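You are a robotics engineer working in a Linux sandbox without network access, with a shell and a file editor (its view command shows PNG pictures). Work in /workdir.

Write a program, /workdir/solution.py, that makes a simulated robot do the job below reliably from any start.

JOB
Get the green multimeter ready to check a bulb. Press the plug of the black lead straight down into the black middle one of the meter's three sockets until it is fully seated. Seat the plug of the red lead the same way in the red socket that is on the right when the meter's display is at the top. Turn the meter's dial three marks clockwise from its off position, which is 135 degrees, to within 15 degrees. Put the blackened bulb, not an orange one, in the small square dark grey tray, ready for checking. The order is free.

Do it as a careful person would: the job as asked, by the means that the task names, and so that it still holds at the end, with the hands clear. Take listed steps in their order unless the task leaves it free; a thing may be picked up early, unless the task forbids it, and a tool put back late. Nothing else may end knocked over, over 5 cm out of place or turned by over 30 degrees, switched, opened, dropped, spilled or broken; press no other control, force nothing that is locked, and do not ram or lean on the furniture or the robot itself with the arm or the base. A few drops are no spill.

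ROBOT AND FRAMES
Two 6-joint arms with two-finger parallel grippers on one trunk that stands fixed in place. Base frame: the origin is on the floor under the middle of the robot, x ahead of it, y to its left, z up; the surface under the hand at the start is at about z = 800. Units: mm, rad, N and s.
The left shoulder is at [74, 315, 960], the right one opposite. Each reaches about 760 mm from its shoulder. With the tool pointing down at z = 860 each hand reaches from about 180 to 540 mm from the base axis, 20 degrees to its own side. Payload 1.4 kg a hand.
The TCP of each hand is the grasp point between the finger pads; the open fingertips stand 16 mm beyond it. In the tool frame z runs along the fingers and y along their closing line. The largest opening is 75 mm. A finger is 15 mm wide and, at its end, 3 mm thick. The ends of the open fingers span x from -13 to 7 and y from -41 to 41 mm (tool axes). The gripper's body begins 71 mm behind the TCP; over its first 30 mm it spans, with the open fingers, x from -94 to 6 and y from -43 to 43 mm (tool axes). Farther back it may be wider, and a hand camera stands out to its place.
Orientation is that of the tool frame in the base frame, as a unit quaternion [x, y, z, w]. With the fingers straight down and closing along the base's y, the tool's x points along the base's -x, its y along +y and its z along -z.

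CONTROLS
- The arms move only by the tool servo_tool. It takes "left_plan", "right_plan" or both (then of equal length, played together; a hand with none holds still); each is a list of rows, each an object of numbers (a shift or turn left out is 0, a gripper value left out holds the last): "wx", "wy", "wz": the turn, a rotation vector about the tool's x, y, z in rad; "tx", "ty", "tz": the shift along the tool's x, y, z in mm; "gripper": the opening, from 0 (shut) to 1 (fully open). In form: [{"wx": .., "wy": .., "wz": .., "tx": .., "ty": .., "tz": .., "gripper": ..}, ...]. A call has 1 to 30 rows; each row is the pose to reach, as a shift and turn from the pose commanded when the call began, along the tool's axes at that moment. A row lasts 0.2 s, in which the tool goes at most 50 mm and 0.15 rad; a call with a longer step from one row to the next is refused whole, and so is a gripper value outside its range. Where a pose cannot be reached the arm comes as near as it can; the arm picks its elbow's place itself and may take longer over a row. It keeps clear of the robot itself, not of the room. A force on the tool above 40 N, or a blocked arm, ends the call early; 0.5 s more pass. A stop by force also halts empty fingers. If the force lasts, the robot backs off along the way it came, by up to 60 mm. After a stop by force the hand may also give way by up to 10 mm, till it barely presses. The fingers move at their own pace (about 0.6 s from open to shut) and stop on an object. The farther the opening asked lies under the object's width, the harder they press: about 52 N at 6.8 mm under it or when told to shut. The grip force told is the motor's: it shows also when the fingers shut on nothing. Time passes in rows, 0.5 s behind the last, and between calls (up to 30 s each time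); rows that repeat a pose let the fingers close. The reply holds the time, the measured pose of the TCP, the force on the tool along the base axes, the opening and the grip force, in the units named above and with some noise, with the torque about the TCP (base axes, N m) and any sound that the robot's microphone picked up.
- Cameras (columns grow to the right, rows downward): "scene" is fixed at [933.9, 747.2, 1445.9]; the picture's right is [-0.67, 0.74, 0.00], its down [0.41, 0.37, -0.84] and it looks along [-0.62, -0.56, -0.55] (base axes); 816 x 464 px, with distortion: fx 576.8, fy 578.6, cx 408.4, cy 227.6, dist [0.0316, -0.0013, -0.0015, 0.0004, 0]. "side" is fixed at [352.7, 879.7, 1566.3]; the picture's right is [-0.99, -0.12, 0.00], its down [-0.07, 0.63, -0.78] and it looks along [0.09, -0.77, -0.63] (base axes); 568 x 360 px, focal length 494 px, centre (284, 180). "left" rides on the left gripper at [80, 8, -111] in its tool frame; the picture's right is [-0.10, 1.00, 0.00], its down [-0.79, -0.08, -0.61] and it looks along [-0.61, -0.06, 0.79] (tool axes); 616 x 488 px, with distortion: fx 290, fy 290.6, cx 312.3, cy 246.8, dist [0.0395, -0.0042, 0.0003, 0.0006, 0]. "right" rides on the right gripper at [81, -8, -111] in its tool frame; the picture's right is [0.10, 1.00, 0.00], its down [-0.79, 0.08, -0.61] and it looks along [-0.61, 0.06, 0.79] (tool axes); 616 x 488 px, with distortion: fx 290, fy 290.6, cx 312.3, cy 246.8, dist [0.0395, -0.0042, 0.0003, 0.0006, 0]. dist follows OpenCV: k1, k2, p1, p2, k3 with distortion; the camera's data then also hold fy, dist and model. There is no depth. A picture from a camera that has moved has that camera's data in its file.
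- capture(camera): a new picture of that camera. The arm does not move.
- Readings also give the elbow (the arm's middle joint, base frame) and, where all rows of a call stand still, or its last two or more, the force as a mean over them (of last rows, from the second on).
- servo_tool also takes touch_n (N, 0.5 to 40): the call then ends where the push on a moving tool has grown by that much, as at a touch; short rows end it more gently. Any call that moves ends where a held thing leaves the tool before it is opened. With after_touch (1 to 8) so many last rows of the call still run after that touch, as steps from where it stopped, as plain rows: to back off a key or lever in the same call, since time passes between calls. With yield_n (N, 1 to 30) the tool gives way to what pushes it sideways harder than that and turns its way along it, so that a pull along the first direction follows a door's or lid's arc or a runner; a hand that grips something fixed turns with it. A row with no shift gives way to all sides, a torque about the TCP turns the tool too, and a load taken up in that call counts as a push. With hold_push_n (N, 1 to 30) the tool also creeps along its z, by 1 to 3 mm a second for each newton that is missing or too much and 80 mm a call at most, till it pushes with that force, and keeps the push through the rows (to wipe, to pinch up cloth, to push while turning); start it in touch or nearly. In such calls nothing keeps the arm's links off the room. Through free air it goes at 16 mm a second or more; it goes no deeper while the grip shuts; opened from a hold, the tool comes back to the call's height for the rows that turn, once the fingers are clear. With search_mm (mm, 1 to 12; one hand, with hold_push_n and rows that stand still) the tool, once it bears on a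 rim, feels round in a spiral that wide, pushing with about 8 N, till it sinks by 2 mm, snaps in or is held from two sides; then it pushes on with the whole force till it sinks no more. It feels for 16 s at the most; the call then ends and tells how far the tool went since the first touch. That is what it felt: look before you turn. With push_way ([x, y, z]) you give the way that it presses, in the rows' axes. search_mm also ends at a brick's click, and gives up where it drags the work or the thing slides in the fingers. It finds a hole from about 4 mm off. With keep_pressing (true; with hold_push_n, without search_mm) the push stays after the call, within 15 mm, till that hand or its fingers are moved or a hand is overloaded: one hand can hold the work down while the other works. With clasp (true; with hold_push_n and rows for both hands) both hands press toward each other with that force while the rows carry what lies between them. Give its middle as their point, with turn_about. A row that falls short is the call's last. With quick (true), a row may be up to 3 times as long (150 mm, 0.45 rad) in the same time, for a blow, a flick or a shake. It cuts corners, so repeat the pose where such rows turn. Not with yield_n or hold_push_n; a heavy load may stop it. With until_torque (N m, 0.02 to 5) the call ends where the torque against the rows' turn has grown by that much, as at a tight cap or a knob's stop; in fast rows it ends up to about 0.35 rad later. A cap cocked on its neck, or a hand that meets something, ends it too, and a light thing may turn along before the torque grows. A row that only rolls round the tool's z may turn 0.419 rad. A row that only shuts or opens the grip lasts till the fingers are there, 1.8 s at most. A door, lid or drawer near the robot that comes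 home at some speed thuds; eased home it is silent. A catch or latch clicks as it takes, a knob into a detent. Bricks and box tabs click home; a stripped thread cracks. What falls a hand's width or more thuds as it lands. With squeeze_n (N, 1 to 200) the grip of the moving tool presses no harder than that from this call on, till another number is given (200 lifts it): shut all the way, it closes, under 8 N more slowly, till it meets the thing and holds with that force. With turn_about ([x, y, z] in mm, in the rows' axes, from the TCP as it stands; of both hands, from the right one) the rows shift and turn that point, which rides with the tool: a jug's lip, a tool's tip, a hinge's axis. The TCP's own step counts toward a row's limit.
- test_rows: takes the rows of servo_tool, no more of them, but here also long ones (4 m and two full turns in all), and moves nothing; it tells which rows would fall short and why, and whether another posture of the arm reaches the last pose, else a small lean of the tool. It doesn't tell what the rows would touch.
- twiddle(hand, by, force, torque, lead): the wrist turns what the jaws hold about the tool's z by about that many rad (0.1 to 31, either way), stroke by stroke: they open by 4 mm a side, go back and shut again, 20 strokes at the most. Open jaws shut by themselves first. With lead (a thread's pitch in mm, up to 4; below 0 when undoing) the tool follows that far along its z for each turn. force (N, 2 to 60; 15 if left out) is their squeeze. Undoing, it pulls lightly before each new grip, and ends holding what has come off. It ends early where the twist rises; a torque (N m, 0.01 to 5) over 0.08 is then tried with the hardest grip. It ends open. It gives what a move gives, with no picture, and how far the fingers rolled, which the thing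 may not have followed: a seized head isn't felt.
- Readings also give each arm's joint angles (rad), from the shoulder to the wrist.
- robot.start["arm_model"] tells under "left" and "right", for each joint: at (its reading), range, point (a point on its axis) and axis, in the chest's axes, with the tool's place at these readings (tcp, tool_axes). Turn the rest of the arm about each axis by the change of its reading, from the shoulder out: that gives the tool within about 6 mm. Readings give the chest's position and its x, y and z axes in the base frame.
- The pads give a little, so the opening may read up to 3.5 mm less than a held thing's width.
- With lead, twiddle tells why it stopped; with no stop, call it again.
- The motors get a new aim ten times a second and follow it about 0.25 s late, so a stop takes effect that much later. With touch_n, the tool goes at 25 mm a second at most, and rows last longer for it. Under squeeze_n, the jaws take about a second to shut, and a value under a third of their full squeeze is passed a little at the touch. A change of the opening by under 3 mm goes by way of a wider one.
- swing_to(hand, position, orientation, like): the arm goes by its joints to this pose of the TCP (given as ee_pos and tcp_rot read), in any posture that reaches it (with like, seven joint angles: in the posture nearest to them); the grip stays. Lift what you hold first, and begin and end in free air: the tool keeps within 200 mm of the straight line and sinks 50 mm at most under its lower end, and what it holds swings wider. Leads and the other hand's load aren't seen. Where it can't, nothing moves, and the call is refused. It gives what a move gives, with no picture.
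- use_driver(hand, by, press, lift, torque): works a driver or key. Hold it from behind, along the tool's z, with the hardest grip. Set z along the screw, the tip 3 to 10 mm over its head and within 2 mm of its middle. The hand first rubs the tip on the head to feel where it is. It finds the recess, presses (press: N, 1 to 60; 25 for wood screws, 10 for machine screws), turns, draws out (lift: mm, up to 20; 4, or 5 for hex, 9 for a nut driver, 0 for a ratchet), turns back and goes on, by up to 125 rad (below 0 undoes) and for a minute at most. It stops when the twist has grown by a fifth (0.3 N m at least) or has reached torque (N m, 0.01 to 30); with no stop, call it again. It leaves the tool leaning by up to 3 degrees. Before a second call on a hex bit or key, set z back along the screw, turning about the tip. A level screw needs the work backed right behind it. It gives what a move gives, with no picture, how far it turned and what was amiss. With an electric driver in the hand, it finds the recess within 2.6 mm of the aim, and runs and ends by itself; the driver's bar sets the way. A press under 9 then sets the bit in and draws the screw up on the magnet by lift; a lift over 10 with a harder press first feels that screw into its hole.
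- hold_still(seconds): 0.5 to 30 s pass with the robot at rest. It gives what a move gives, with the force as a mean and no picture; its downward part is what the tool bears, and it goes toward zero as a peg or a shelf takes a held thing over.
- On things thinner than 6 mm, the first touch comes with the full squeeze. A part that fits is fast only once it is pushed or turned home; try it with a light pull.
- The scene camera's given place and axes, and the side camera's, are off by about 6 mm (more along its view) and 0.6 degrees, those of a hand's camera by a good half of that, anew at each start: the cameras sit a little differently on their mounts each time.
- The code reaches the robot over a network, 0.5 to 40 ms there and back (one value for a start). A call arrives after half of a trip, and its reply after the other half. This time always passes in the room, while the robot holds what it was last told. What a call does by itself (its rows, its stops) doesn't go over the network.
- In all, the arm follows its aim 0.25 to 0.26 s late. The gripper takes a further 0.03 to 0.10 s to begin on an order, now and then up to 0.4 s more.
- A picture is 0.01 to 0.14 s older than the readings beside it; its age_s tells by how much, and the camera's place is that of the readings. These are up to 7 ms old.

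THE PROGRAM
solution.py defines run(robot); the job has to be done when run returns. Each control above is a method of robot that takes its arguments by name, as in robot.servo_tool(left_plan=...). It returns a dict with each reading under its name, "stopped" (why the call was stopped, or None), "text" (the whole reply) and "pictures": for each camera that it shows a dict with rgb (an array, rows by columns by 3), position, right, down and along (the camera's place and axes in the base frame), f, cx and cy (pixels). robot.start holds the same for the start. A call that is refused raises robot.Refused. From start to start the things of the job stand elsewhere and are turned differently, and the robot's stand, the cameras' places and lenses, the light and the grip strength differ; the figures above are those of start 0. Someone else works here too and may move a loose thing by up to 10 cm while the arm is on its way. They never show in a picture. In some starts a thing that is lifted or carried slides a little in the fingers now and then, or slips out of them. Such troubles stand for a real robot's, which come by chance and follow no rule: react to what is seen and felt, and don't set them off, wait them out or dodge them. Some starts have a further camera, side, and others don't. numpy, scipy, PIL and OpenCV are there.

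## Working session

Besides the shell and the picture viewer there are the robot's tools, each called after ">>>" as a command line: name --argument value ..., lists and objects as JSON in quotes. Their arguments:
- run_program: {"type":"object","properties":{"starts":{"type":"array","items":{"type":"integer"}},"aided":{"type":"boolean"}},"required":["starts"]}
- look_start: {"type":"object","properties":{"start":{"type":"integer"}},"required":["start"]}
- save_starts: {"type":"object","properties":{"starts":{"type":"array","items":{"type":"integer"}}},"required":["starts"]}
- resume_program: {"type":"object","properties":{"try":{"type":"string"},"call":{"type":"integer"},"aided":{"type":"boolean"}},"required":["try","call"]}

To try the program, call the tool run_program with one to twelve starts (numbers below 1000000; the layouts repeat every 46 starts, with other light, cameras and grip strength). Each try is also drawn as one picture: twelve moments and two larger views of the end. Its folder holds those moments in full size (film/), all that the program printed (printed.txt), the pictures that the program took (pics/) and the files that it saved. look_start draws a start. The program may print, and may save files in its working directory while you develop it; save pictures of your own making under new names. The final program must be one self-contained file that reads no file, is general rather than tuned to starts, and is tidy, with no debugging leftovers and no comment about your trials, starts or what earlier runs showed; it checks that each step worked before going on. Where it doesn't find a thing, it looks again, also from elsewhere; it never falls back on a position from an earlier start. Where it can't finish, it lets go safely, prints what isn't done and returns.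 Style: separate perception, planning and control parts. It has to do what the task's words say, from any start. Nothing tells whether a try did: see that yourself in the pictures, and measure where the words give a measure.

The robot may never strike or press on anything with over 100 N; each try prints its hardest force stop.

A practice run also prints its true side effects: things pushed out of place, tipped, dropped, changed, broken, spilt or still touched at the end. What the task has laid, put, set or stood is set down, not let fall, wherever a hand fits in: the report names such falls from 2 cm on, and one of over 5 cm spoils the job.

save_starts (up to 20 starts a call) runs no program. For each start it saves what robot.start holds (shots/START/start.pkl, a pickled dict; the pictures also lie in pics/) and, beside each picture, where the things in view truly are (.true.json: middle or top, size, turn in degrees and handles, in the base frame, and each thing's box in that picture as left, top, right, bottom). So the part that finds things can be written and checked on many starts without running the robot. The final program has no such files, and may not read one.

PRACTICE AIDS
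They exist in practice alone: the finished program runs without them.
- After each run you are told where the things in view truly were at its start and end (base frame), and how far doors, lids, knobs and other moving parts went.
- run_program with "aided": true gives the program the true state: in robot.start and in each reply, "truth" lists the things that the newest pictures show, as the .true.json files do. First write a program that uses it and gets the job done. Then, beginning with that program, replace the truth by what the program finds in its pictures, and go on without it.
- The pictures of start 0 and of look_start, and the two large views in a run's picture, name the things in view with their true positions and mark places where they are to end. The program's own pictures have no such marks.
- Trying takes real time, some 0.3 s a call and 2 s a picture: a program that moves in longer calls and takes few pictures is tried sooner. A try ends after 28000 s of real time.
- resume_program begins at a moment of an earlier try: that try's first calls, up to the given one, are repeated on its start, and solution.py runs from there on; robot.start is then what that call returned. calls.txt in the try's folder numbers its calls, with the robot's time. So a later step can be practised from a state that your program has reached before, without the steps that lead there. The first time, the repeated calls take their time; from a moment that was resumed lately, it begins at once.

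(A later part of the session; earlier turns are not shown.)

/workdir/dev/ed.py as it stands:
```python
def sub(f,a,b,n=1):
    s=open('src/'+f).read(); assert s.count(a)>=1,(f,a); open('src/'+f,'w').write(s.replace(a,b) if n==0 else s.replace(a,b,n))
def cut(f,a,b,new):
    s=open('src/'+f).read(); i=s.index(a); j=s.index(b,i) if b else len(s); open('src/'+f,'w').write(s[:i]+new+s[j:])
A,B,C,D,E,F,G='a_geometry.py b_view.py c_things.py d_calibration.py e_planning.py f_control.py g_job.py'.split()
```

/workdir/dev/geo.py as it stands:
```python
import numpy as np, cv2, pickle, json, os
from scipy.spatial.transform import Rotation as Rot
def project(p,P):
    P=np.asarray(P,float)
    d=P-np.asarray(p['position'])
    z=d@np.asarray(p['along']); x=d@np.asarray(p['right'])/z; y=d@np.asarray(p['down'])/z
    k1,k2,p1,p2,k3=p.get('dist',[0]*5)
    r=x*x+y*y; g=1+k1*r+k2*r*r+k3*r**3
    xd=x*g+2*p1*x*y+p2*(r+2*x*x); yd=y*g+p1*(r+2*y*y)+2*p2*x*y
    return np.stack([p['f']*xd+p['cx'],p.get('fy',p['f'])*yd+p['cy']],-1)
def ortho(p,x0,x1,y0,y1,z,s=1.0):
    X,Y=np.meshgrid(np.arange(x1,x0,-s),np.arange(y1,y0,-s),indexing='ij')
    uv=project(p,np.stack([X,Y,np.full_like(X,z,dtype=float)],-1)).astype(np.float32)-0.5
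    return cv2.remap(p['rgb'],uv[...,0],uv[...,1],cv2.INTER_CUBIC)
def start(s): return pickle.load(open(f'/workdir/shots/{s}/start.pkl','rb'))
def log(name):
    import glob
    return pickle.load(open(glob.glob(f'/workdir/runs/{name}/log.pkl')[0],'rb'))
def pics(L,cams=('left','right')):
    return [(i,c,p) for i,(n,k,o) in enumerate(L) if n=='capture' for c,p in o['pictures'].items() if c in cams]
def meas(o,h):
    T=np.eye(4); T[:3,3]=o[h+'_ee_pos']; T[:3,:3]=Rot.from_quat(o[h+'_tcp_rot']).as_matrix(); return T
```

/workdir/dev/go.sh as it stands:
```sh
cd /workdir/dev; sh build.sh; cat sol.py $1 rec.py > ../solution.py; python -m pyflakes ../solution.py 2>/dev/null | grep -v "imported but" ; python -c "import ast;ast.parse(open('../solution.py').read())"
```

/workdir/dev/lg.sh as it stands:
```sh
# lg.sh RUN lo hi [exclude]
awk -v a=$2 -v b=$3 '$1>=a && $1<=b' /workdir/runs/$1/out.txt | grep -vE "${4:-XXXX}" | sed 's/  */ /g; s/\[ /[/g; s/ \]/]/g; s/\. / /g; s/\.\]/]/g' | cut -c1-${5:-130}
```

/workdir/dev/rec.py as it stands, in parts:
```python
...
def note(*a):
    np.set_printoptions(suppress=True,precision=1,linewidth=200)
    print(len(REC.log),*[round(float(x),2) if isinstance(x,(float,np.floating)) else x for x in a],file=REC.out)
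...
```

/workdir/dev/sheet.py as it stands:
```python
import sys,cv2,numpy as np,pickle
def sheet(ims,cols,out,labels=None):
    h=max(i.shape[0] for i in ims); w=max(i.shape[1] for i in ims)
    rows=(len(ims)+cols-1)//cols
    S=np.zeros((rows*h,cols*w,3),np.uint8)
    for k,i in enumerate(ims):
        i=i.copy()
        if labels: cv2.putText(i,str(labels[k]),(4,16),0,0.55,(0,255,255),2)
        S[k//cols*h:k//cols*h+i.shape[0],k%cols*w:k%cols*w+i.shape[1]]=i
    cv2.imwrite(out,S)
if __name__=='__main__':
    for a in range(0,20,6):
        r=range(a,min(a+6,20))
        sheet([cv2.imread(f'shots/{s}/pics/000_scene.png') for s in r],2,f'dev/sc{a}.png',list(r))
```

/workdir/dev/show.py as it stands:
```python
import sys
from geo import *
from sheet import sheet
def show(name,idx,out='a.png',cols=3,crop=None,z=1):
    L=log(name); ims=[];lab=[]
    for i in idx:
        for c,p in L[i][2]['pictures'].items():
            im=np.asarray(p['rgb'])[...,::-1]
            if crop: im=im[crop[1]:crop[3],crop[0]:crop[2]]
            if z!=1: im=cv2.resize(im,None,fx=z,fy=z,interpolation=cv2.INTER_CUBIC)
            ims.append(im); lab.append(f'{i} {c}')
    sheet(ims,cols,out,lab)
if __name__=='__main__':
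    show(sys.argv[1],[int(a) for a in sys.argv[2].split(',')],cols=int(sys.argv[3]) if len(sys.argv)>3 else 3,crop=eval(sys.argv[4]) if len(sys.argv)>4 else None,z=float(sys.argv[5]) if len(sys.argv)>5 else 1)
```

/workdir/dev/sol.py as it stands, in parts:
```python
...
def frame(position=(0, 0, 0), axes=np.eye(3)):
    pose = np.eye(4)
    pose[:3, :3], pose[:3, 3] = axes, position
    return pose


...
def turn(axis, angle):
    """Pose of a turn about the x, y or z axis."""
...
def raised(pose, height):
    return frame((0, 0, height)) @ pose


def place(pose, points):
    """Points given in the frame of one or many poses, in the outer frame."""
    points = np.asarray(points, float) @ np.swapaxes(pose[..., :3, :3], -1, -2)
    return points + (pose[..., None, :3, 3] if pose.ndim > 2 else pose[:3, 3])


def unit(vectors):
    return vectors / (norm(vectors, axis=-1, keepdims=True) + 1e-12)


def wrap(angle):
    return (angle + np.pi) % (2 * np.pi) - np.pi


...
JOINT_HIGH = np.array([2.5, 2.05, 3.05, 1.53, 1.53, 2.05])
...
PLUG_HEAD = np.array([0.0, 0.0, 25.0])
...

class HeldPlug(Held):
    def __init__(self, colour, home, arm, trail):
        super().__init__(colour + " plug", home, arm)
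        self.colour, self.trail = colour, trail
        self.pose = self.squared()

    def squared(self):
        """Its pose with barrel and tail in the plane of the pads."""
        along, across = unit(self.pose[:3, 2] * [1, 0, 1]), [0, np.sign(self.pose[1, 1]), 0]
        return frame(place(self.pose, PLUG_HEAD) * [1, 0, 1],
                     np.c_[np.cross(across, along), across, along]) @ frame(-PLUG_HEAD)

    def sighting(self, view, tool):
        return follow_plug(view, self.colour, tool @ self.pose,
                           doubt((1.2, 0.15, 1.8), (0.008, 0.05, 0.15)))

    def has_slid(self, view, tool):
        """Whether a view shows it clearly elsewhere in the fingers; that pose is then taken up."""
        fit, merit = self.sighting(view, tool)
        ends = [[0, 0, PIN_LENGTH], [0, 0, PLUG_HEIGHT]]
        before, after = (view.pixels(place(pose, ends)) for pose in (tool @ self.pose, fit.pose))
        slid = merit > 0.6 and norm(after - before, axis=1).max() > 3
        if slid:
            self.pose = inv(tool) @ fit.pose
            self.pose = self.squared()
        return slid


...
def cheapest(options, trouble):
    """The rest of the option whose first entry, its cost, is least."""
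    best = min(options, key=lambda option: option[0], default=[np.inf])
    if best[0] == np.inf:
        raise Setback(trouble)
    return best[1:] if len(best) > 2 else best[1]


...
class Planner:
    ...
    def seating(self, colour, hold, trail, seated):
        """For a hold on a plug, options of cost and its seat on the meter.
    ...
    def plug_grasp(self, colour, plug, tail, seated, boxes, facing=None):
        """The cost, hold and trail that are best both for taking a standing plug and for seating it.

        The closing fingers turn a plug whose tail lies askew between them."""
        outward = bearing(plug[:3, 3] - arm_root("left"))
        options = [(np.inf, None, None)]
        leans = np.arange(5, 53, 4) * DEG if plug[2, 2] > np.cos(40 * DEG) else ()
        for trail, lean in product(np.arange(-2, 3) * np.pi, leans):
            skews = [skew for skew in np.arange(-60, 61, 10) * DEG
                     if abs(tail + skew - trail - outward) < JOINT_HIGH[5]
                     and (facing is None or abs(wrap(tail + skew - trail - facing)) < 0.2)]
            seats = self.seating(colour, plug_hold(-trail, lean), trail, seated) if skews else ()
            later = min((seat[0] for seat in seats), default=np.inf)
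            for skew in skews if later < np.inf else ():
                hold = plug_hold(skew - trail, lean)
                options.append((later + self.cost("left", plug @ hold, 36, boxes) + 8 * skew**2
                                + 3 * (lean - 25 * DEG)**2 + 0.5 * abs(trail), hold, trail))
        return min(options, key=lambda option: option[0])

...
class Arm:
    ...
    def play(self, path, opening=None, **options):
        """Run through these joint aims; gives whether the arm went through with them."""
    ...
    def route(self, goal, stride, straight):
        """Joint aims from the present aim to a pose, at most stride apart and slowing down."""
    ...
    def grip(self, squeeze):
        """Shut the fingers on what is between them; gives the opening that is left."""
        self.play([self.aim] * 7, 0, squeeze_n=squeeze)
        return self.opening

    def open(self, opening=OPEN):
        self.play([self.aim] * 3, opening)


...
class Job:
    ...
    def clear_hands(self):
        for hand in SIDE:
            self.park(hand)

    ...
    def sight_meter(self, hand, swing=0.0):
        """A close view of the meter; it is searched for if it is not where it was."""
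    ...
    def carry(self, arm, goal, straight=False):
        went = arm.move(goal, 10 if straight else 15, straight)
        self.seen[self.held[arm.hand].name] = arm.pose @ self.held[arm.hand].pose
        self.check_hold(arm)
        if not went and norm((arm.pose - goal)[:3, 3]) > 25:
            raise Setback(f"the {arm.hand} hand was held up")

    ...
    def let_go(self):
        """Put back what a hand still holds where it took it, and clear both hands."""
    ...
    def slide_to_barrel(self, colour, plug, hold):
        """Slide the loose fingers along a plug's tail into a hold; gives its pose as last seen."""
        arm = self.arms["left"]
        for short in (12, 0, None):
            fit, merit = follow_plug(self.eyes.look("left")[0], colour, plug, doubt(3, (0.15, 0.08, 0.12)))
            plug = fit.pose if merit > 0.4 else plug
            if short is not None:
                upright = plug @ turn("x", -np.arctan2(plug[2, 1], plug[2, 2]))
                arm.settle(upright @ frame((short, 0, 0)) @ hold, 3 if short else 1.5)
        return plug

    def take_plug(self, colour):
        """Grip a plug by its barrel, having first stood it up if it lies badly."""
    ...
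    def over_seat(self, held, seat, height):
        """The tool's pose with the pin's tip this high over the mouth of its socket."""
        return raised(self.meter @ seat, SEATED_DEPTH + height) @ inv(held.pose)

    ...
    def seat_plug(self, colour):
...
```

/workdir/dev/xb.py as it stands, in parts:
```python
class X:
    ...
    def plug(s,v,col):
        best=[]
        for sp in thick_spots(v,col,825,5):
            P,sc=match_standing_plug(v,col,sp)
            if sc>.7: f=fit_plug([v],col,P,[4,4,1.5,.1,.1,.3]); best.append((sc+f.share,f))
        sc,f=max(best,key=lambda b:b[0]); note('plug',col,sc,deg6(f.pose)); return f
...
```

```bash
cd /workdir/dev; sh lg.sh 023_start49 106 160 "meter fit" 110; sh lg.sh 023_start49 160 357 XXX 110 | grep -E "pressed|pushed" | tr '\n' ';'; python show.py 023_start49 113,115,117,141,143,145,147,158 4 "(190,100,430,330)" 1.5
```

```text
106 TRUE black lead plug [478.0, 226.0, 816.0] -60.0 59
106 grip left 9.0 36.0
108 TRUE black lead plug [475.0, 225.0, 857.0] -59.0 59
109 TRUE black lead plug [480.0, 230.0, 849.0] -73.0 19
110 TRUE black lead plug [480.0, 229.0, 822.0] -73.0 19
110 settled [0.1 0.2 -0.9]
111 settled [1.3 0.1 1.9]
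112 settled [-0.1 0.6 -1]
112 plug grasp lean 25 skew 0 trail -180 tail -166 cost 8.73
113 follow black 0.86 37 0.93 [-1.7 1.1 2.1 9.9 -2.6 -0.4]
114 settled [-0.1 -0.9 -0.9]
115 follow black 0.82 24 0.92 [-2.8 5.2 -1.4 3.9 2.2 -0.3]
116 TRUE black lead plug [489.0, 226.0, 818.0] -69.0 37
116 settled [-0.4 -0.6 -0.6]
117 follow black 0.74 22 0.79 [-2 3.5 2.2 3.6 -2.3 0.6]
118 grip left 6.2 60.2
118 REGRASP
125 spot_plug black 2 0.91 [482 219 803 -30 -52 -153] 0.91 [483 220 803 -31 -51 -153]
125 no direct hold
125 righting [482 219 803 -30 -52 -153] [489 234 800 -0 -0 -166] [0.1 0.7 1.6 0.6 0.5 -0.4] [-0.2 0.5 1.9 0.3 
127 follow black 0.86 39 0.89 [0.2 -0.5 2 -0.4 3 -0.5]
128 settled [0.1 -1.4 -0.3]
129 follow black 0.9 32 0.97 [0 -0.1 -1.1 -0.2 0.1 -0]
130 settled [0.2 0 -1.1]
131 follow black 0.88 35 0.92 [-1.3 0.4 -1.1 0.8 0.5 -0]
133 TRUE black lead plug [484.0, 229.0, 816.0] -64.0 49
133 grip left 9.2 31.1
135 TRUE black lead plug [482.0, 229.0, 859.0] -64.0 50
136 TRUE black lead plug [485.0, 236.0, 850.0] -75.0 15
137 TRUE black lead plug [485.0, 235.0, 822.0] -75.0 15
137 settled [-0.7 0.4 -0.7]
138 settled [1.5 0.3 2]
139 TRUE black lead plug [484.0, 235.0, 817.0] -77.0 5
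139 settled [-1.8 0.6 -2.6]
139 plug grasp lean 29 skew 0 trail 180 tail 194 cost 3.44
140 follow black 0.86 32 0.94 [0.9 -2.2 0.4 4.3 -2 1.5]
141 TRUE black lead plug [484.0, 236.0, 817.0] -76.0 15
141 settled [-1.9 -0.5 -2.1]
142 follow black 0.83 29 0.88 [0.4 1.9 0.3 8.4 -1.8 -0.4]
143 TRUE black lead plug [490.0, 235.0, 818.0] -75.0 31
144 settled [0.9 0.2 0.7]
145 follow black 0.77 31 0.76 [0.3 6.7 2 6.2 4.6 -5.6]
146 TRUE black lead plug [491.0, 229.0, 819.0] -80.0 21
146 grip left 8.8 59.3
147 follow black 0.53 9 0.41 [-0.6 -0.1 0.7 -0.1 0.4 1]
148 TRUE black lead plug [492.0, 229.0, 945.0] -80.0 21
148 TRUE black bench probe [621.0, 216.0, 810.0] 177.0 15
149 TRUE black lead plug [369.0, 91.0, 948.0] -178.0 22
149 TRUE black bench probe [611.0, 179.0, 807.0] -157.0 10
150 TRUE black lead plug [369.0, 90.0, 890.0] -178.0 22
151 follow black 0.6 12 0.55 [0.8 -0.2 1.3 -0.2 1.4 -11.4]
152 TRUE black lead plug [366.0, 87.0, 864.0] -179.0 21
152 settled [0.4 1.2 -0.6]
153 follow black 0.22 7 0.47 [-1.1 -0.2 1.5 -0 2.1 16.7]
154 TRUE black lead plug [367.0, 86.0, 858.0] -180.0 21
154 settled [1.1 0.7 0.3]
155 follow black 0.19 8 0.44 [-0.4 -0.1 1.5 -0 0.9 24.6]
160 landed [0 0] [-0.8 -1.2 1.6]
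162 pressed [-1.2 -1.1 2.4];174 pressed [3.4 -0.4 -1.1];176 pushed 12 False 5.66 50.24;178 pushed 15 False 5.85 60.22;180 pushed 18 False 6.34 70.1;182 pushed 22 False 6.5 79.95;184 pushed 26 False 6.98 90.42;186 pushed 30 False 7.18 100.79;199 pressed [1.8 -0.2 -1.6];201 pushed 12 False 5.56 49.36;203 pushed 15 False 6.88 59.56;205 pushed 18 False 7.91 69.32;207 pushed 22 False 8.21 80.25;209 pushed 26 False 8.37 89.54;211 pushed 30 False 8.49 99.84;224 pressed [-2.1 -0.1 -2.4];226 pushed 12 False 4.22 50.3;239 pressed [-0.8 -1 -3.6];241 pushed 12 False 4.9 48.65;243 pushed 15 False 5.19 58.79;245 pushed 18 False 5.52 68.69;247 pushed 22 False 5.76 79.35;249 pushed 26 False 5.96 89.39;251 pushed 30 False 6.1 99.8;263 pressed [-2.8 -0.1 -2.8];276 pressed [1.7 -0.8 -1.2];288 pressed [1.9 -0.6 -1.2];300 pressed [-1 -2.2 -1.2];312 pressed [-2.9 -0 -2.5];323 pressed [-2.9 -0.1 -2.7];331 pressed [1.5 0.2 -1.3];343 pressed [1.7 -0.1 -1.4];355 pressed [1.7 -0.2 -1.3];
```

View /workdir/dev/a.png

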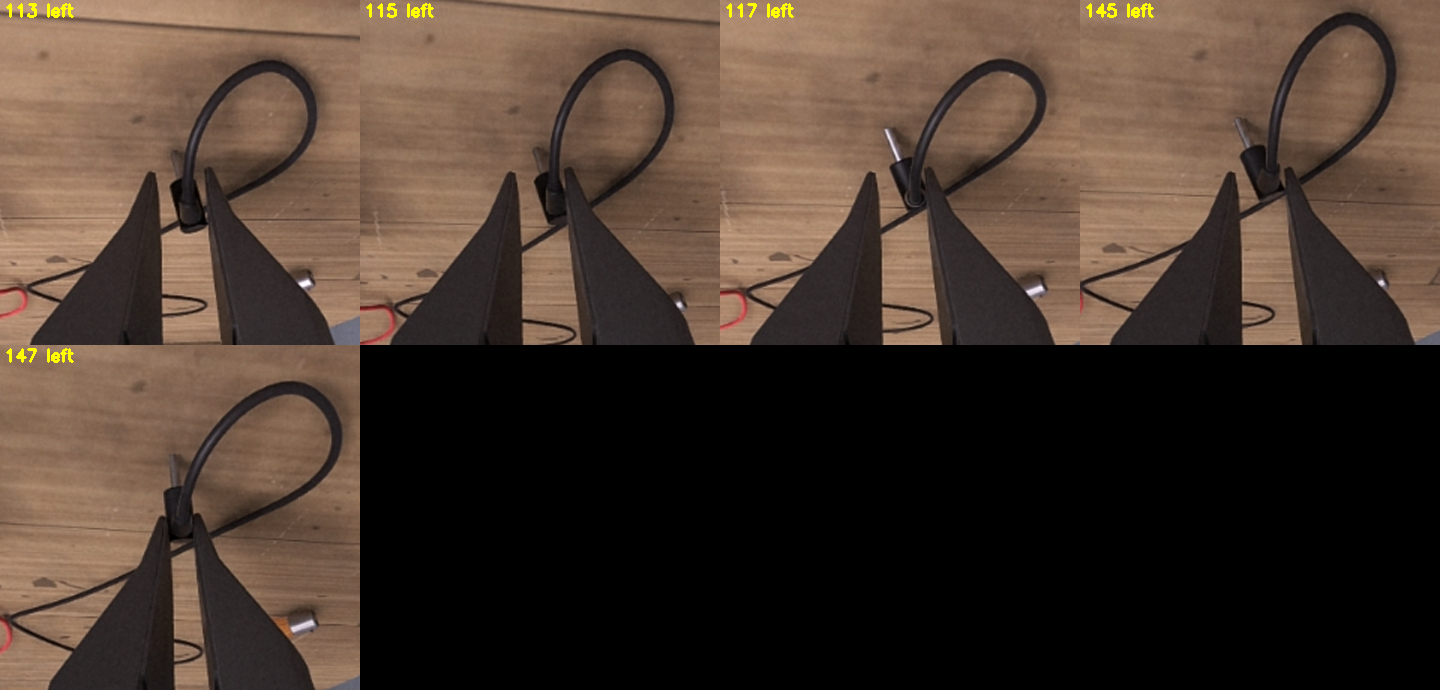

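```bash
cd /workdir/dev; cat > e.py <<'EOF'
from ed import *
cut(C,'''class HeldPlug(Held):''','''    def sighting''','''def squared(plug):
    """A plug's pose in the tool frame once barrel and tail lie midway between the pads."""
    along, across = unit(plug[:3, 2] * [1, 0, 1]), [0, np.sign(plug[1, 1]), 0]
    return frame(place(plug, PLUG_HEAD) * [1, 0, 1],
                 np.c_[np.cross(across, along), across, along]) @ frame(-PLUG_HEAD)


class HeldPlug(Held):
    def __init__(self, colour, home, arm, trail):
        super().__init__(colour + " plug", home, arm)
        self.colour, self.trail, self.pose = colour, trail, squared(self.pose)

''')
sub(C,'''            self.pose = inv(tool) @ fit.pose
            self.pose = self.squared()
''','''            self.pose = squared(inv(tool) @ fit.pose)
''')
sub(G,'upright = plug @ turn("x", -np.arctan2(plug[2, 1], plug[2, 2]))','upright = arm.pose @ squared(inv(arm.pose) @ plug)')
sub(E,'''                     if abs(tail + skew - trail - outward) < JOINT_HIGH[5]
                     and (facing is None or abs(wrap(tail + skew - trail - facing)) < 0.2)]''','''                     if abs(tail + skew - trail - outward) < JOINT_HIGH[5]
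                     and (facing is None or skew == 0 and np.cos(tail - trail - facing) > 0)]''')
sub(E,'''        The closing fingers turn a plug whose tail lies askew between them."""''','''        The closing fingers turn a plug whose tail lies askew between them. Fingers that are
        round the tail already must keep their heading: facing."""''')
EOF
python e.py; cat > x9.py <<'EOF'
def run(robot):
    job=Job(robot); job.clear_hands(); job.sight_meter("left"); arm=job.arms["left"]
    rng=np.random.default_rng(int(robot.start["left_ee_pos"][0]*10))
    for colour in ("red","black"):
        try:
            held=job.take_plug(colour)
            seat = cheapest(job.planner.seating(held.colour, inv(held.pose), held.trail, job.seated),"x")
            goal=job.over_seat(held,seat,30)
            job.carry(arm,raised(arm.pose,rng.uniform(40,130)),True)
            path=arm.route(raised(goal,60),15,False)
            arm.play(path[:int(len(path)*rng.uniform(0,0.6))+1]); note("DROP"); arm.open(25); arm.grip(200)
            job.carry(arm,raised(goal,60))
        except Setback: job.let_go()
        for k in range(3):
            try:
                note("STEP",colour); job.seat_plug(colour); break
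            except Setback: job.let_go()
    job.clear_hands()
EOF
sh go.sh x9.py
```

```text
(no output)
```

>>> run_program --starts '[47,49,51,54,57,60]' --aided true

```text
start 47: the program ran to its end; ended at 427 s after 198 calls; force stops 0; side effects: none; picture: runs/024_start47/film.png
truly, at the start (base frame, mm): 
truly, at the end (base frame, mm): black lead plug middle [369.0, -62.0, 841.0], turned 78.0 degrees; green multimeter middle [435.0, -84.0, 819.0], turned -107.0 degrees; red lead plug middle [362.0, -85.0, 841.0], turned 69.0 degrees; green multimeter dial middle [419.0, -79.0, 843.0], turned to 1.0 degrees (shut 0.0, open 180.0); blackened bulb middle [530.0, -201.0, 811.0], turned -90.0 degrees; small tray middle [405.0, -274.0, 810.0], turned -124.0 degrees; green multimeter rel button middle [452.0, -116.0, 840.0], slid to -0.0 (shut 0.0, open 2.0); blue ring lug middle [591.0, -476.0, 803.0], turned -85.0 degrees; relay middle [610.0, -350.0, 820.0], turned -40.0 degrees; green multimeter max button middle [458.0, -100.0, 840.0], slid to -0.0 (shut 0.0, open 2.0); green multimeter light button middle [463.0, -84.0, 840.0], slid to -0.0 (shut 0.0, open 2.0); green ring lug middle [625.0, -464.0, 803.0], turned -89.0 degrees; green multimeter hold button middle [468.0, -68.0, 840.0], slid to -0.0 (shut 0.0, open 2.0); indicator bulb middle [657.0, 282.0, 811.0], turned -50.0 degrees; right bench drawer middle [455.0, -640.0, 684.0], slid to 0.0 (shut 0.0, open 320.0); yellow ring lug middle [659.0, -452.0, 803.0], turned -93.0 degrees
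truly, parts that move: green multimeter dial turns from 0 (shut) to 180 (open) degrees: 0 at the start, 0 to 1 on the way, 1 at the end; green multimeter rel button slides from 0 (shut) to 2 (open) mm: -0 at the start, -0 to -0 on the way, -0 at the end; green multimeter max button slides from 0 (shut) to 2 (open) mm: -0 at the start, -0 to -0 on the way, -0 at the end; green multimeter light button slides from 0 (shut) to 2 (open) mm: -0 at the start, -0 to -0 on the way, -0 at the end; green multimeter hold button slides from 0 (shut) to 2 (open) mm: -0 at the start, -0 to -0 on the way, -0 at the end; left bench drawer slides from 0 (shut) to 320 (open) mm: 0 at the start, 0 to 0 on the way, 0 at the end; right bench drawer slides from 0 (shut) to 320 (open) mm: 0 at the start, 0 to 0 on the way, 0 at the end

start 49: the program ran to its end; ended at 576 s after 259 calls; force stops 0; side effects: none; picture: runs/024_start49/film.png
truly, at the start (base frame, mm): black lead plug middle [457.0, 222.0, 816.0], turned -109.0 degrees; green multimeter middle [445.0, 82.0, 819.0], turned -92.0 degrees; red lead plug middle [563.0, 175.0, 816.0], turned 123.0 degrees; green multimeter dial middle [428.0, 83.0, 843.0], turned to 0.0 degrees (shut 0.0, open 180.0); blackened bulb middle [530.0, -151.0, 811.0], turned -90.0 degrees; small tray middle [420.0, -127.0, 810.0], turned -29.0 degrees; green multimeter hold button middle [472.0, 107.0, 840.0], slid to -0.0 (shut 0.0, open 2.0); relay middle [610.0, -300.0, 820.0], turned -40.0 degrees; green multimeter light button middle [471.0, 90.0, 840.0], slid to -0.0 (shut 0.0, open 2.0); green multimeter max button middle [471.0, 73.0, 840.0], slid to -0.0 (shut 0.0, open 2.0); blue ring lug middle [591.0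, -426.0, 803.0], turned -85.0 degrees; green multimeter rel button middle [470.0, 56.0, 840.0], slid to -0.0 (shut 0.0, open 2.0); black bench probe middle [628.0, 216.0, 805.0], turned 174.0 degrees; green ring lug middle [625.0, -414.0, 803.0], turned -89.0 degrees; indicator bulb middle [657.0, 332.0, 811.0], turned -50.0 degrees; black bench lead middle [646.0, 224.0, 803.0]
truly, at the end (base frame, mm): black lead plug middle [366.0, 96.0, 841.0], turned -169.0 degrees; green multimeter middle [446.0, 83.0, 819.0], turned -93.0 degrees; red lead plug middle [297.0, 156.0, 788.0], turned 129.0 degrees; green multimeter dial middle [429.0, 84.0, 843.0], turned to -0.0 degrees (shut 0.0, open 180.0); blackened bulb middle [530.0, -151.0, 811.0], turned -90.0 degrees; small tray middle [420.0, -127.0, 810.0], turned -29.0 degrees; blue ring lug middle [591.0, -426.0, 803.0], turned -85.0 degrees; green multimeter hold button middle [473.0, 107.0, 840.0], slid to -0.0 (shut 0.0, open 2.0); green multimeter light button middle [472.0, 90.0, 840.0], slid to -0.0 (shut 0.0, open 2.0); relay middle [610.0, -300.0, 820.0], turned -40.0 degrees; green ring lug middle [625.0, -414.0, 803.0], turned -89.0 degrees; green multimeter max button middle [471.0, 74.0, 840.0], slid to -0.0 (shut 0.0, open 2.0); right bench drawer middle [455.0, -590.0, 684.0], slid to 0.0 (shut 0.0, open 320.0); green multimeter rel button middle [471.0, 57.0, 840.0], slid to -0.0 (shut 0.0, open 2.0); indicator bulb middle [657.0, 332.0, 811.0], turned -50.0 degrees; yellow ring lug middle [659.0, -402.0, 803.0], turned -93.0 degrees
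truly, parts that move: green multimeter dial turns from 0 (shut) to 180 (open) degrees: 0 at the start, 0 to 0 on the way, -0 at the end; green multimeter hold button slides from 0 (shut) to 2 (open) mm: -0 at the start, -0 to -0 on the way, -0 at the end; green multimeter light button slides from 0 (shut) to 2 (open) mm: -0 at the start, -0 to -0 on the way, -0 at the end; green multimeter max button slides from 0 (shut) to 2 (open) mm: -0 at the start, -0 to -0 on the way, -0 at the end; green multimeter rel button slides from 0 (shut) to 2 (open) mm: -0 at the start, -0 to -0 on the way, -0 at the end; left bench drawer slides from 0 (shut) to 320 (open) mm: 0 at the start, 0 to 0 on the way, 0 at the end; tester power switch turns from -16 (shut) to 16 (open) degrees: -16 at the start, -16 to -16 on the way, -16 at the end; right bench drawer slides from 0 (shut) to 320 (open) mm: 0 at the start, 0 to 0 on the way, 0 at the end

start 51: the program ran to its end; ended at 506 s after 227 calls; force stops 0; side effects: none; picture: runs/024_start51/film.png
truly, at the start (base frame, mm): 
truly, at the end (base frame, mm): 
truly, parts that move: green multimeter dial turns from 0 (shut) to 180 (open) degrees: 0 at the start, 0 to 0 on the way, 0 at the end; green multimeter light button slides from 0 (shut) to 2 (open) mm: -0 at the start, -0 to -0 on the way, -0 at the end; green multimeter max button slides from 0 (shut) to 2 (open) mm: -0 at the start, -0 to -0 on the way, -0 at the end; green multimeter hold button slides from 0 (shut) to 2 (open) mm: -0 at the start, -0 to -0 on the way, -0 at the end; green multimeter rel button slides from 0 (shut) to 2 (open) mm: -0 at the start, -0 to -0 on the way, -0 at the end; tester power switch turns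 from -16 (shut) to 16 (open) degrees: -16 at the start, -16 to -16 on the way, -16 at the end

start 54: the program ran to its end; ended at 1010 s after 418 calls; force stops 0; side effects: bench meter tipped; bench meter on the floor; bench meter was pushed out of place; bench meter was dropped, not set down; picture: runs/024_start54/film.png
truly, at the start (base frame, mm): 
truly, at the end (base frame, mm): black lead plug middle [516.0, 195.0, 816.0], turned -148.0 degrees; red lead plug middle [480.0, 15.0, 805.0], turned -164.0 degrees; blackened bulb middle [580.0, -201.0, 811.0], turned -90.0 degrees; small tray middle [415.0, -270.0, 810.0], turned 73.0 degrees; blue ring lug middle [641.0, -476.0, 803.0], turned -85.0 degrees; relay middle [660.0, -350.0, 820.0], turned -40.0 degrees; green ring lug middle [675.0, -464.0, 803.0], turned -89.0 degrees; right bench drawer middle [505.0, -640.0, 684.0], slid to 0.0 (shut 0.0, open 320.0)
truly, parts that move: green multimeter dial turns from 0 (shut) to 180 (open) degrees: 0 at the start, 0 to 0.1 on the way, 0.1 at the end; green multimeter hold button slides from 0 (shut) to 2 (open) mm: -0 at the start, -0 to 1.5 on the way, -0 at the end; green multimeter light button slides from 0 (shut) to 2 (open) mm: -0 at the start, -0 to 1.1 on the way, -0 at the end; green multimeter max button slides from 0 (shut) to 2 (open) mm: -0 at the start, -0 to -0 on the way, -0 at the end; green multimeter rel button slides from 0 (shut) to 2 (open) mm: -0 at the start, -0 to -0 on the way, -0 at the end; left bench drawer slides from 0 (shut) to 320 (open) mm: 0 at the start, 0 to 0 on the way, -0 at the end; right bench drawer slides from 0 (shut) to 320 (open) mm: 0 at the start, 0 to 0 on the way, 0 at the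 end; tester power switch turns from -16 (shut) to 16 (open) degrees: -16 at the start, -16 to -16 on the way, -16 at the end

start 57: the program ran to its end; ended at 693 s after 320 calls; force stops 0; side effects: none; picture: runs/024_start57/film.png
truly, at the start (base frame, mm): black lead plug middle [463.0, 221.0, 816.0], turned 11.0 degrees; green multimeter middle [463.0, 31.0, 819.0], turned -17.0 degrees; red lead plug middle [520.0, 175.0, 815.0], turned -111.0 degrees; green multimeter dial middle [458.0, 15.0, 843.0], turned to 0.0 degrees (shut 0.0, open 180.0); blackened bulb middle [530.0, -151.0, 811.0], turned -90.0 degrees; small tray middle [391.0, -193.0, 810.0], turned 161.0 degrees; relay middle [610.0, -300.0, 820.0], turned -40.0 degrees; green multimeter hold button middle [446.0, 64.0, 840.0], slid to -0.0 (shut 0.0, open 2.0); blue ring lug middle [591.0, -426.0, 803.0], turned -85.0 degrees; green multimeter light button middle [462.0, 59.0, 840.0], slid to -0.0 (shut 0.0, open 2.0); green multimeter max button middle [478.0, 54.0, 840.0], slid to -0.0 (shut 0.0, open 2.0); black bench probe middle [628.0, 216.0, 805.0], turned 174.0 degrees; green ring lug middle [625.0, -414.0, 803.0], turned -89.0 degrees; green multimeter rel button middle [495.0, 49.0, 840.0], slid to -0.0 (shut 0.0, open 2.0); relay middle [630.0, -170.0, 820.0], turned -76.0 degrees; indicator bulb middle [657.0, 332.0, 811.0], turned -50.0 degrees
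truly, at the end (base frame, mm): black lead plug middle [456.0, 38.0, 854.0], turned 24.0 degrees; green multimeter middle [463.0, 32.0, 819.0], turned -17.0 degrees; red lead plug middle [463.0, -42.0, 842.0], turned 172.0 degrees; green multimeter dial middle [458.0, 15.0, 843.0], turned to 0.0 degrees (shut 0.0, open 180.0); blackened bulb middle [530.0, -151.0, 811.0], turned -90.0 degrees; small tray middle [391.0, -193.0, 810.0], turned 161.0 degrees; blue ring lug middle [591.0, -426.0, 803.0], turned -85.0 degrees; relay middle [610.0, -300.0, 820.0], turned -40.0 degrees; green ring lug middle [625.0, -414.0, 803.0], turned -89.0 degrees; right bench drawer middle [455.0, -590.0, 684.0], slid to 0.0 (shut 0.0, open 320.0); green multimeter hold button middle [446.0, 64.0, 840.0], slid to -0.0 (shut 0.0, open 2.0); green multimeter light button middle [462.0, 59.0, 840.0], slid to -0.0 (shut 0.0, open 2.0); yellow ring lug middle [659.0, -402.0, 803.0], turned -93.0 degrees; green multimeter max button middle [478.0, 54.0, 840.0], slid to -0.0 (shut 0.0, open 2.0); indicator bulb middle [657.0, 332.0, 811.0], turned -50.0 degrees; green multimeter rel button middle [494.0, 49.0, 840.0], slid to -0.0 (shut 0.0, open 2.0)
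truly, parts that move: green multimeter dial turns from 0 (shut) to 180 (open) degrees: 0 at the start, 0 to 0 on the way, 0 at the end; green multimeter hold button slides from 0 (shut) to 2 (open) mm: -0 at the start, -0 to -0 on the way, -0 at the end; green multimeter light button slides from 0 (shut) to 2 (open) mm: -0 at the start, -0 to -0 on the way, -0 at the end; green multimeter max button slides from 0 (shut) to 2 (open) mm: -0 at the start, -0 to -0 on the way, -0 at the end; green multimeter rel button slides from 0 (shut) to 2 (open) mm: -0 at the start, -0 to -0 on the way, -0 at the end; tester power switch turns from -16 (shut) to 16 (open) degrees: -16 at the start, -16 to -16 on the way, -16 at the end; left bench drawer slides from 0 (shut) to 320 (open) mm: 0 at the start, 0 to 0 on the way, 0 at the end; right bench drawer slides from 0 (shut) to 320 (open) mm: 0 at the start, 0 to 0 on the way, 0 at the end

start 60: the program ran to its end; ended at 467 s after 209 calls; force stops 0; side effects: bench meter red plug was dropped, not set down; picture: runs/024_start60/film.png
truly, at the start (base frame, mm): 
truly, at the end (base frame, mm): 
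truly, parts that move: green multimeter dial turns from 0 (shut) to 180 (open) degrees: 0 at the start, 0 to 0 on the way, 0 at the end; green multimeter max button slides from 0 (shut) to 2 (open) mm: -0 at the start, -0 to -0 on the way, -0 at the end; green multimeter light button slides from 0 (shut) to 2 (open) mm: -0 at the start, -0 to -0 on the way, -0 at the end; green multimeter rel button slides from 0 (shut) to 2 (open) mm: -0 at the start, -0 to -0 on the way, -0 at the end; green multimeter hold button slides from 0 (shut) to 2 (open) mm: -0 at the start, -0 to -0 on the way, -0 at the end; tester power switch turns from -16 (shut) to 16 (open) degrees: -16 at the start, -16 to -16 on the way, -16 at the end; left bench drawer slides from 0 (shut) to 320 (open) mm: 0 at the start, 0 to 0 on the way, 0 at the end
```

```bash
cd /workdir/dev; for s in 54 49 57 51 60 47; do echo == $s; sh lg.sh 024_start$s 0 999 XXX 90 | grep -E "SETBACK|righting|REGRASP|DROP|CRASH|expected|thud|snap|TRUE green" | head -22; done
```

```text
== 54
4 TRUE green multimeter [452.0, 63.0, 819.0] 17.0 0
27 DROP
30 SETBACK the red plug slipped out of the fingers
63 righting [524 28 801 60 59 90] [338 147 800 0 0 149] [-0.4 1.2 0.7 1.1 0.5 0.7] [-1.1 0
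81 TRUE green multimeter [437.0, 73.0, 819.0] 16.0 0
82 TRUE green multimeter [410.0, 94.0, 819.0] 14.0 0
83 TRUE green multimeter [392.0, 107.0, 819.0] 12.0 0
84 TRUE green multimeter [380.0, 117.0, 819.0] 10.0 0
87 TRUE green multimeter [360.0, 114.0, 823.0] 11.0 20
87 SETBACK the left hand met something
88 TRUE green multimeter [351.0, 114.0, 819.0] 12.0 0
90 SETBACK the left arm was held up on its way
107 righting [470 34 802 61 57 78] [494 32 800 2 4 137] [-0.5 1 0.9 1.1 0.3 1.1] [-0.9 1 1
131 REGRASP
138 righting [482 20 800 35 80 104] [500 35 800 0 0 148] [-0.4 0.8 1.4 0.6 0.4 0.4] [-0.9 
162 REGRASP
169 righting [485 17 800 35 80 101] [505 32 800 0 0 145] [-0.4 0.8 1.3 0.6 0.5 0.4] [-0.9 
193 REGRASP
200 righting [481 11 802 35 82 105] [499 27 800 0 0 150] [-0.4 0.8 1.4 0.6 0.4 0.3] [-0.9 
225 REGRASP
227 TRUE green multimeter [231.0, 270.0, 47.0] -161.0 88
227 reply heard: thud
== 49
4 TRUE green multimeter [445.0, 82.0, 819.0] -92.0 0
24 DROP
27 SETBACK the red plug slipped out of the fingers
40 righting [458 80 838 55 -9 36] [290 162 800 0 0 13] [-0.6 0.5 1.6 0.5 -0.4 -1] [0.1 0.3
61 REGRASP
84 SETBACK the left hand met something
93 SETBACK no way to stand a plug up
113 SETBACK the left hand met something
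131 DROP
134 SETBACK the black plug slipped out of the fingers
250 reply heard: snap
== 57
4 TRUE green multimeter [463.0, 31.0, 819.0] -17.0 0
22 REGRASP
37 REGRASP
52 REGRASP
69 DROP
72 SETBACK the red plug slipped out of the fingers
90 righting [557 139 801 17 68 113] [571 155 800 0 0 106] [-0.1 0.8 1.5 0.4 0.6 0.5] [-0.3
112 REGRASP
119 righting [559 157 802 6 53 112] [570 171 800 0 0 121] [-0 0.8 1.4 0.5 0.7 0.7] [-0.3 0
146 expected True False
175 reply heard: snap
197 DROP
200 SETBACK the black plug slipped out of the fingers
241 SETBACK the black plug was not found
277 SETBACK the black plug was not found
317 SETBACK the black plug was not found
== 51
6 TRUE green multimeter [487.0, 20.0, 819.0] -90.0 0
24 DROP
27 SETBACK the red plug slipped out of the fingers
66 righting [410 91 803 18 98 135] [417 114 800 0 0 142] [-0.4 0.3 2.2 0.1 0.1 -0.2] [-0.9
106 reply heard: snap
142 DROP
145 SETBACK the black plug slipped out of the fingers
182 righting [405 89 803 -68 -34 -29] [366 132 800 0 0 -45] [-0.5 0.2 2.4 -0.3 -0.2 -0.5] 
218 reply heard: snap
== 60
6 TRUE green multimeter [530.0, -30.0, 819.0] 87.0 0
24 DROP
27 SETBACK the red plug slipped out of the fingers
49 righting [537 31 803 14 81 116] [513 68 800 0 0 116] [-0.3 0.7 1.7 0 0.4 0] [-0.7 0.6 2
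59 SETBACK the fingers missed the fallen red plug
69 righting [528 34 803 18 80 111] [507 70 800 0 0 110] [-0.3 0.7 1.7 0.1 0.5 0.1] [-0.6 0
77 SETBACK the fingers missed the fallen red plug
87 righting [522 37 802 17 84 116] [500 75 800 0 0 116] [-0.3 0.6 1.8 -0 0.4 0] [-0.7 0.6 
95 SETBACK the fingers missed the fallen red plug
129 DROP
132 SETBACK the black plug slipped out of the fingers
200 reply heard: snap stopped in row 7 (left hand): the arm was blocked; the commanded pos
== 47
4 TRUE green multimeter [435.0, -85.0, 819.0] -107.0 0
23 DROP
24 reply heard: thud
26 SETBACK the red plug slipped out of the fingers
116 reply heard: snap
141 DROP
142 reply heard: thud
144 SETBACK the black plug slipped out of the fingers
189 reply heard: snap
```

```bash
cd /workdir/dev; sh lg.sh 024_start54 63 108 "meter fit|follow" 150;  sh lg.sh 024_start54 200 228 "follow" 150
```

```text
63 spot_plug red 1
63 spot_plug black 2 0.71 [669 -351 801 -69 -41 56] 0.67 [670 -355 801 40 44 -79]
63 no direct hold
63 righting [524 28 801 60 59 90] [338 147 800 0 0 149] [-0.4 1.2 0.7 1.1 0.5 0.7] [-1.1 0.4 2.5 -0.2 -1.1 0.2]
66 settled [-0.3 0.6 -1.7]
70 settled [-0.4 -0.6 1]
74 settled [2.1 0.2 5.4]
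76 grip left 4.9 29.1
78 TRUE red lead plug [535.0, 35.0, 847.0] -127.0 79
79 TRUE red lead plug [489.0, 59.0, 848.0] -132.0 61
80 TRUE red lead plug [452.0, 80.0, 852.0] -132.0 43
81 TRUE green multimeter [437.0, 73.0, 819.0] 16.0 0
81 TRUE red lead plug [413.0, 95.0, 853.0] -130.0 30
82 TRUE green multimeter [410.0, 94.0, 819.0] 14.0 0
82 TRUE red lead plug [378.0, 114.0, 854.0] -127.0 19
82 TRUE red bench probe [671.0, 56.0, 805.0] 177.0 5
83 TRUE green multimeter [392.0, 107.0, 819.0] 12.0 0
83 TRUE red lead plug [354.0, 127.0, 854.0] -124.0 12
83 TRUE red bench probe [652.0, 54.0, 805.0] 179.0 5
84 TRUE green multimeter [380.0, 117.0, 819.0] 10.0 0
84 TRUE red lead plug [340.0, 137.0, 854.0] -123.0 8
84 TRUE red bench probe [638.0, 52.0, 805.0] -178.0 5
86 TRUE red lead plug [339.0, 141.0, 851.0] -132.0 31
86 TRUE red bench probe [632.0, 50.0, 805.0] -176.0 4
87 TRUE green multimeter [360.0, 114.0, 823.0] 11.0 20
87 TRUE red lead plug [323.0, 142.0, 838.0] -168.0 71
87 TRUE red bench probe [619.0, 47.0, 805.0] -170.0 5
87 reply left hand out of reach, approached as far as the arm can: row 1 (row 1: the arm would meet the robot's body; short by 4.0 mm and 0.017 rad) h
87 SETBACK the left hand met something
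88 TRUE green multimeter [351.0, 114.0, 819.0] 12.0 0
88 TRUE red lead plug [316.0, 140.0, 877.0] -168.0 77
88 TRUE red bench probe [611.0, 44.0, 805.0] -166.0 4
89 TRUE red lead plug [517.0, 17.0, 863.0] 31.0 146
90 TRUE red lead plug [527.0, 28.0, 862.0] 33.0 150
90 TRUE red bench probe [611.0, 37.0, 805.0] -156.0 5
90 reply left hand out of reach, approached as far as the arm can: row 10 (row 10: the arm can't take that pose from this posture; short by 3.0 mm and
90 SETBACK the left arm was held up on its way
91 TRUE red lead plug [475.0, 23.0, 813.0] -146.0 75
93 TRUE red lead plug [478.0, 31.0, 810.0] -131.0 74
94 STEP red
97 spot meter [352.2 106.6 834.7 0.4 1.2 11.8] 0.49
98 TRUE red lead plug [477.0, 36.0, 806.0] -166.0 75
103 spot_plug red 2 0.97 [470 33 803 57 56 77] 0.91 [469 32 800 50 56 74]
107 spot_plug red 2 0.95 [470 34 802 61 57 78] 0.94 [471 34 803 62 60 75]
107 spot_plug black 2 0.75 [675 -352 796 -65 -44 60] 0.73 [671 -350 799 -66 -41 57]
107 no direct hold
107 righting [470 34 802 61 57 78] [494 32 800 2 4 137] [-0.5 1 0.9 1.1 0.3 1.1] [-0.9 1 1.5 0.2 -1.2 0.5]
200 meter fit none
200 spot_plug red 2 0.99 [481 11 802 35 82 105] 0.98 [480 10 801 35 83 104]
200 spot_plug black 2 0.73 [590 -186 804 69 -2 -79] 0.71 [586 -185 803 70 25 -67]
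200 no direct hold
200 righting [481 11 802 35 82 105] [499 27 800 0 0 150] [-0.4 0.8 1.4 0.6 0.4 0.3] [-0.9 1 1.2 0.6 -1.1 0.1]
202 meter fit none
203 settled [-0.4 -1.2 -1.1]
204 meter fit none
207 settled [1.4 -1 -0.9]
208 meter fit none
210 grip left 5.1 29.9
212 TRUE red lead plug [481.0, 22.0, 845.0] -159.0 77
213 TRUE red lead plug [491.0, 27.0, 842.0] -120.0 4
214 TRUE red lead plug [491.0, 27.0, 821.0] -120.0 4
214 settled [1.1 0.4 -0.4]
215 settled [1.3 -0.9 2.8]
216 TRUE red lead plug [480.0, 15.0, 805.0] -164.0 74
216 settled [-0.2 -1.8 -1.2]
216 plug grasp lean 29 skew 0 trail -180 tail -210 cost 15.59
217 meter fit none
219 settled [0.8 -0.1 2.3]
220 meter fit none
223 settled [0.7 -0.6 4.4]
224 meter fit none
225 grip left 0.0 42.1
225 REGRASP
227 TRUE green multimeter [231.0, 270.0, 47.0] -161.0 88
227 reply heard: thud
228 SETBACK the fingers got no good hold on the red plug
```

View /workdir/runs/024_start54/film.png

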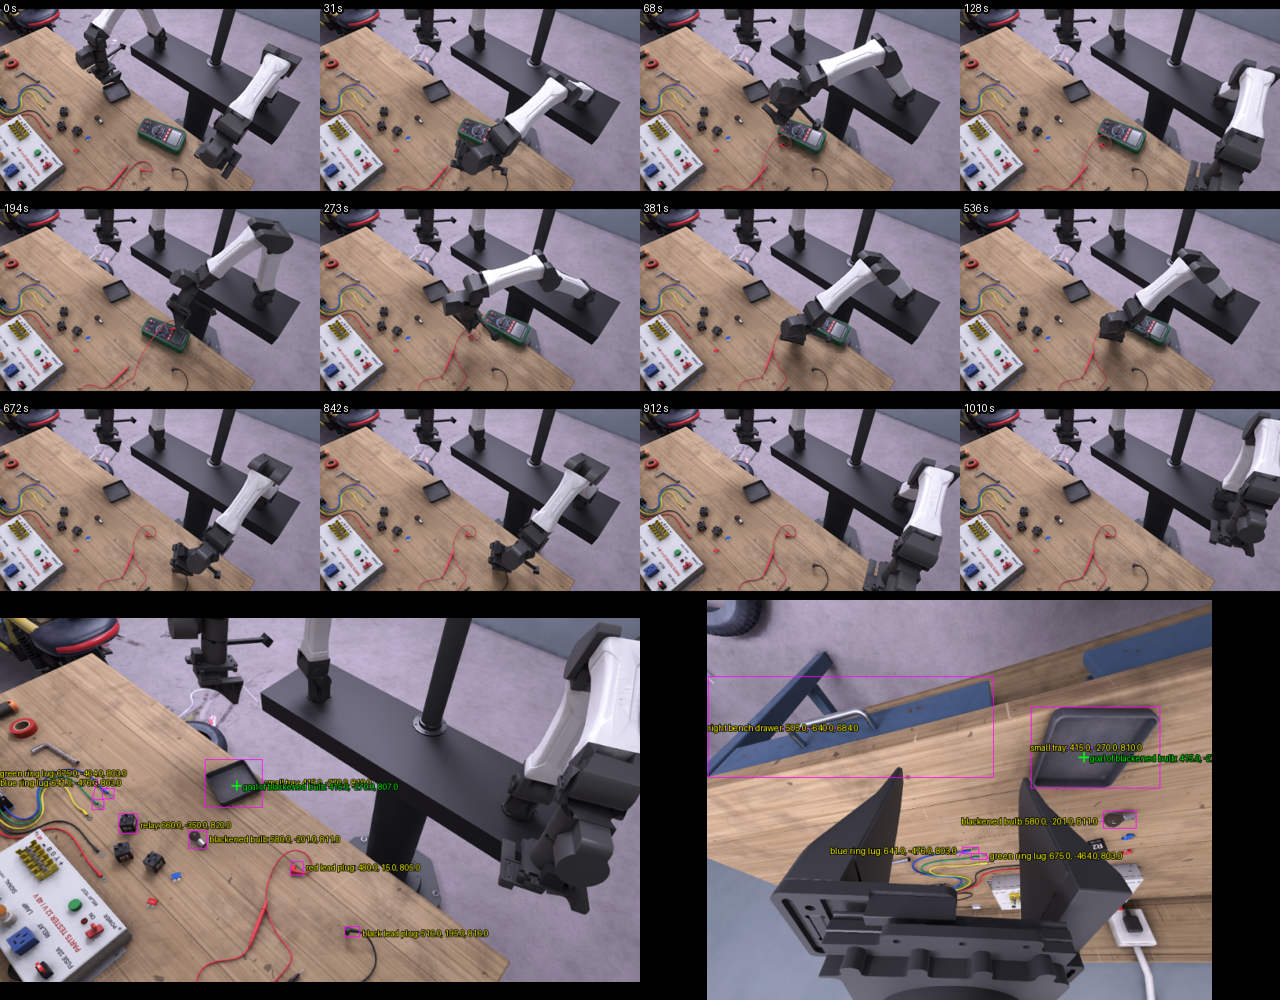

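```bash
cd /workdir/dev; sh lg.sh 024_start60 49 60 "meter fit" 150;  sh lg.sh 024_start57 13 66 "meter fit|settled|spot" 110 | grep -B2 -A1 "grip left"; sh lg.sh 024_start60 196 204 "meter fit" 250; python - <<'EOF'
from geo import *
from sheet import sheet
ims=[];lab=[]
for r,idx in(('024_start60',(51,54,57)),('024_start57',(20,22,37))):
    L=log(r)
    for i in idx:
        while L[i][0]!='capture': i-=1
        im=np.asarray(L[i][2]['pictures']['left']['rgb'])[60:330,170:450,::-1]; ims.append(cv2.resize(im,None,fx=1.5,fy=1.5)); lab.append(f'{r[-2:]} {i}')
sheet(ims,3,'a.png',lab)
EOF
```

```text
49 spot_plug red 2 0.97 [537 31 803 14 81 116] 0.93 [537 30 803 15 82 116]
49 spot_plug black 2 0.56 [553 -151 804 84 -10 -96] 0.53 [520 -143 791 37 -9 113]
49 no direct hold
49 righting [537 31 803 14 81 116] [513 68 800 0 0 116] [-0.3 0.7 1.7 0 0.4 0] [-0.7 0.6 2.2 -0.7 -0.3 0.9]
51 follow red 0.97 55 0.9 [1.7 0.7 0.7 -0.8 1.2 -2.3]
52 settled [-0.5 -0.1 -1.9]
53 follow red 0.99 54 0.92 [1.2 0.2 -1 -0.6 0.1 -0.6]
56 settled [-0.1 1 0.5]
57 follow red 0.9 42 0.84 [1.3 -0.3 -0.9 -0.5 0.2 -1.2]
59 TRUE red lead plug [530.0, 41.0, 805.0] -170.0 75
59 grip left 0.1 53.7
59 SETBACK the fingers missed the fallen red plug
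17 follow red 0.72 27 0.66 [-0.4 0.8 -1 -0.6 0.1 0]
20 follow red 0.47 8 0.19 [0.3 0.7 -1.1 0.2 -0.1 0]
21 grip left 8.9 52.8
22 follow red 0.25 1 0.04 [0.3 0.1 0 0 -0.2 -0.4]
--
33 follow red 0.81 32 0.78 [-1.8 1.1 -1.4 0.2 0.5 0]
35 follow red 0.4 5 0.12 [0.1 0.1 0 0.2 -0 0]
36 grip left 8.9 53.1
37 follow red 0.22 0 0.0 [0.4 0.1 0 0.1 -0.2 -0.3]
--
48 follow red 0.85 35 0.85 [-0.8 0.3 -1.2 -0.2 0.5 0]
50 follow red 0.42 7 0.17 [0.2 1.1 -1.2 -0.3 0 -0]
51 grip left 8.9 53.2
52 follow red 0.28 3 0.14 [0.2 0.1 0.6 0.1 0 -0.3]
--
63 follow red 0.86 37 0.88 [1.8 0.6 -1.3 -0.3 -0.6 -0.1]
65 follow red 0.49 12 0.29 [-0.1 1.3 -0.8 0.3 0 -0.1]
66 grip left 8.9 53.1
197 TRUE black lead plug [616.0, -37.0, 853.0] 79.0 3
197 landed [0 0] [2.1 -0 -2.3]
198 TRUE black lead plug [616.0, -36.0, 847.0] 79.0 3
199 pressed [3 0.5 -8.1]
200 reply heard: snap stopped in row 7 (left hand): the arm was blocked; the commanded pose is now the measured one
201 pushed 12 True 11.98 0.0
202 TRUE black lead plug [617.0, -36.0, 840.0] 79.0 3
202 TRUE red lead plug [519.0, 51.0, 806.0] -147.0 66
202 reply stopped in row 23 (left hand): the arm was blocked; the commanded pose is now the measured one
203 pushed 15 True 13.81 0.0
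```

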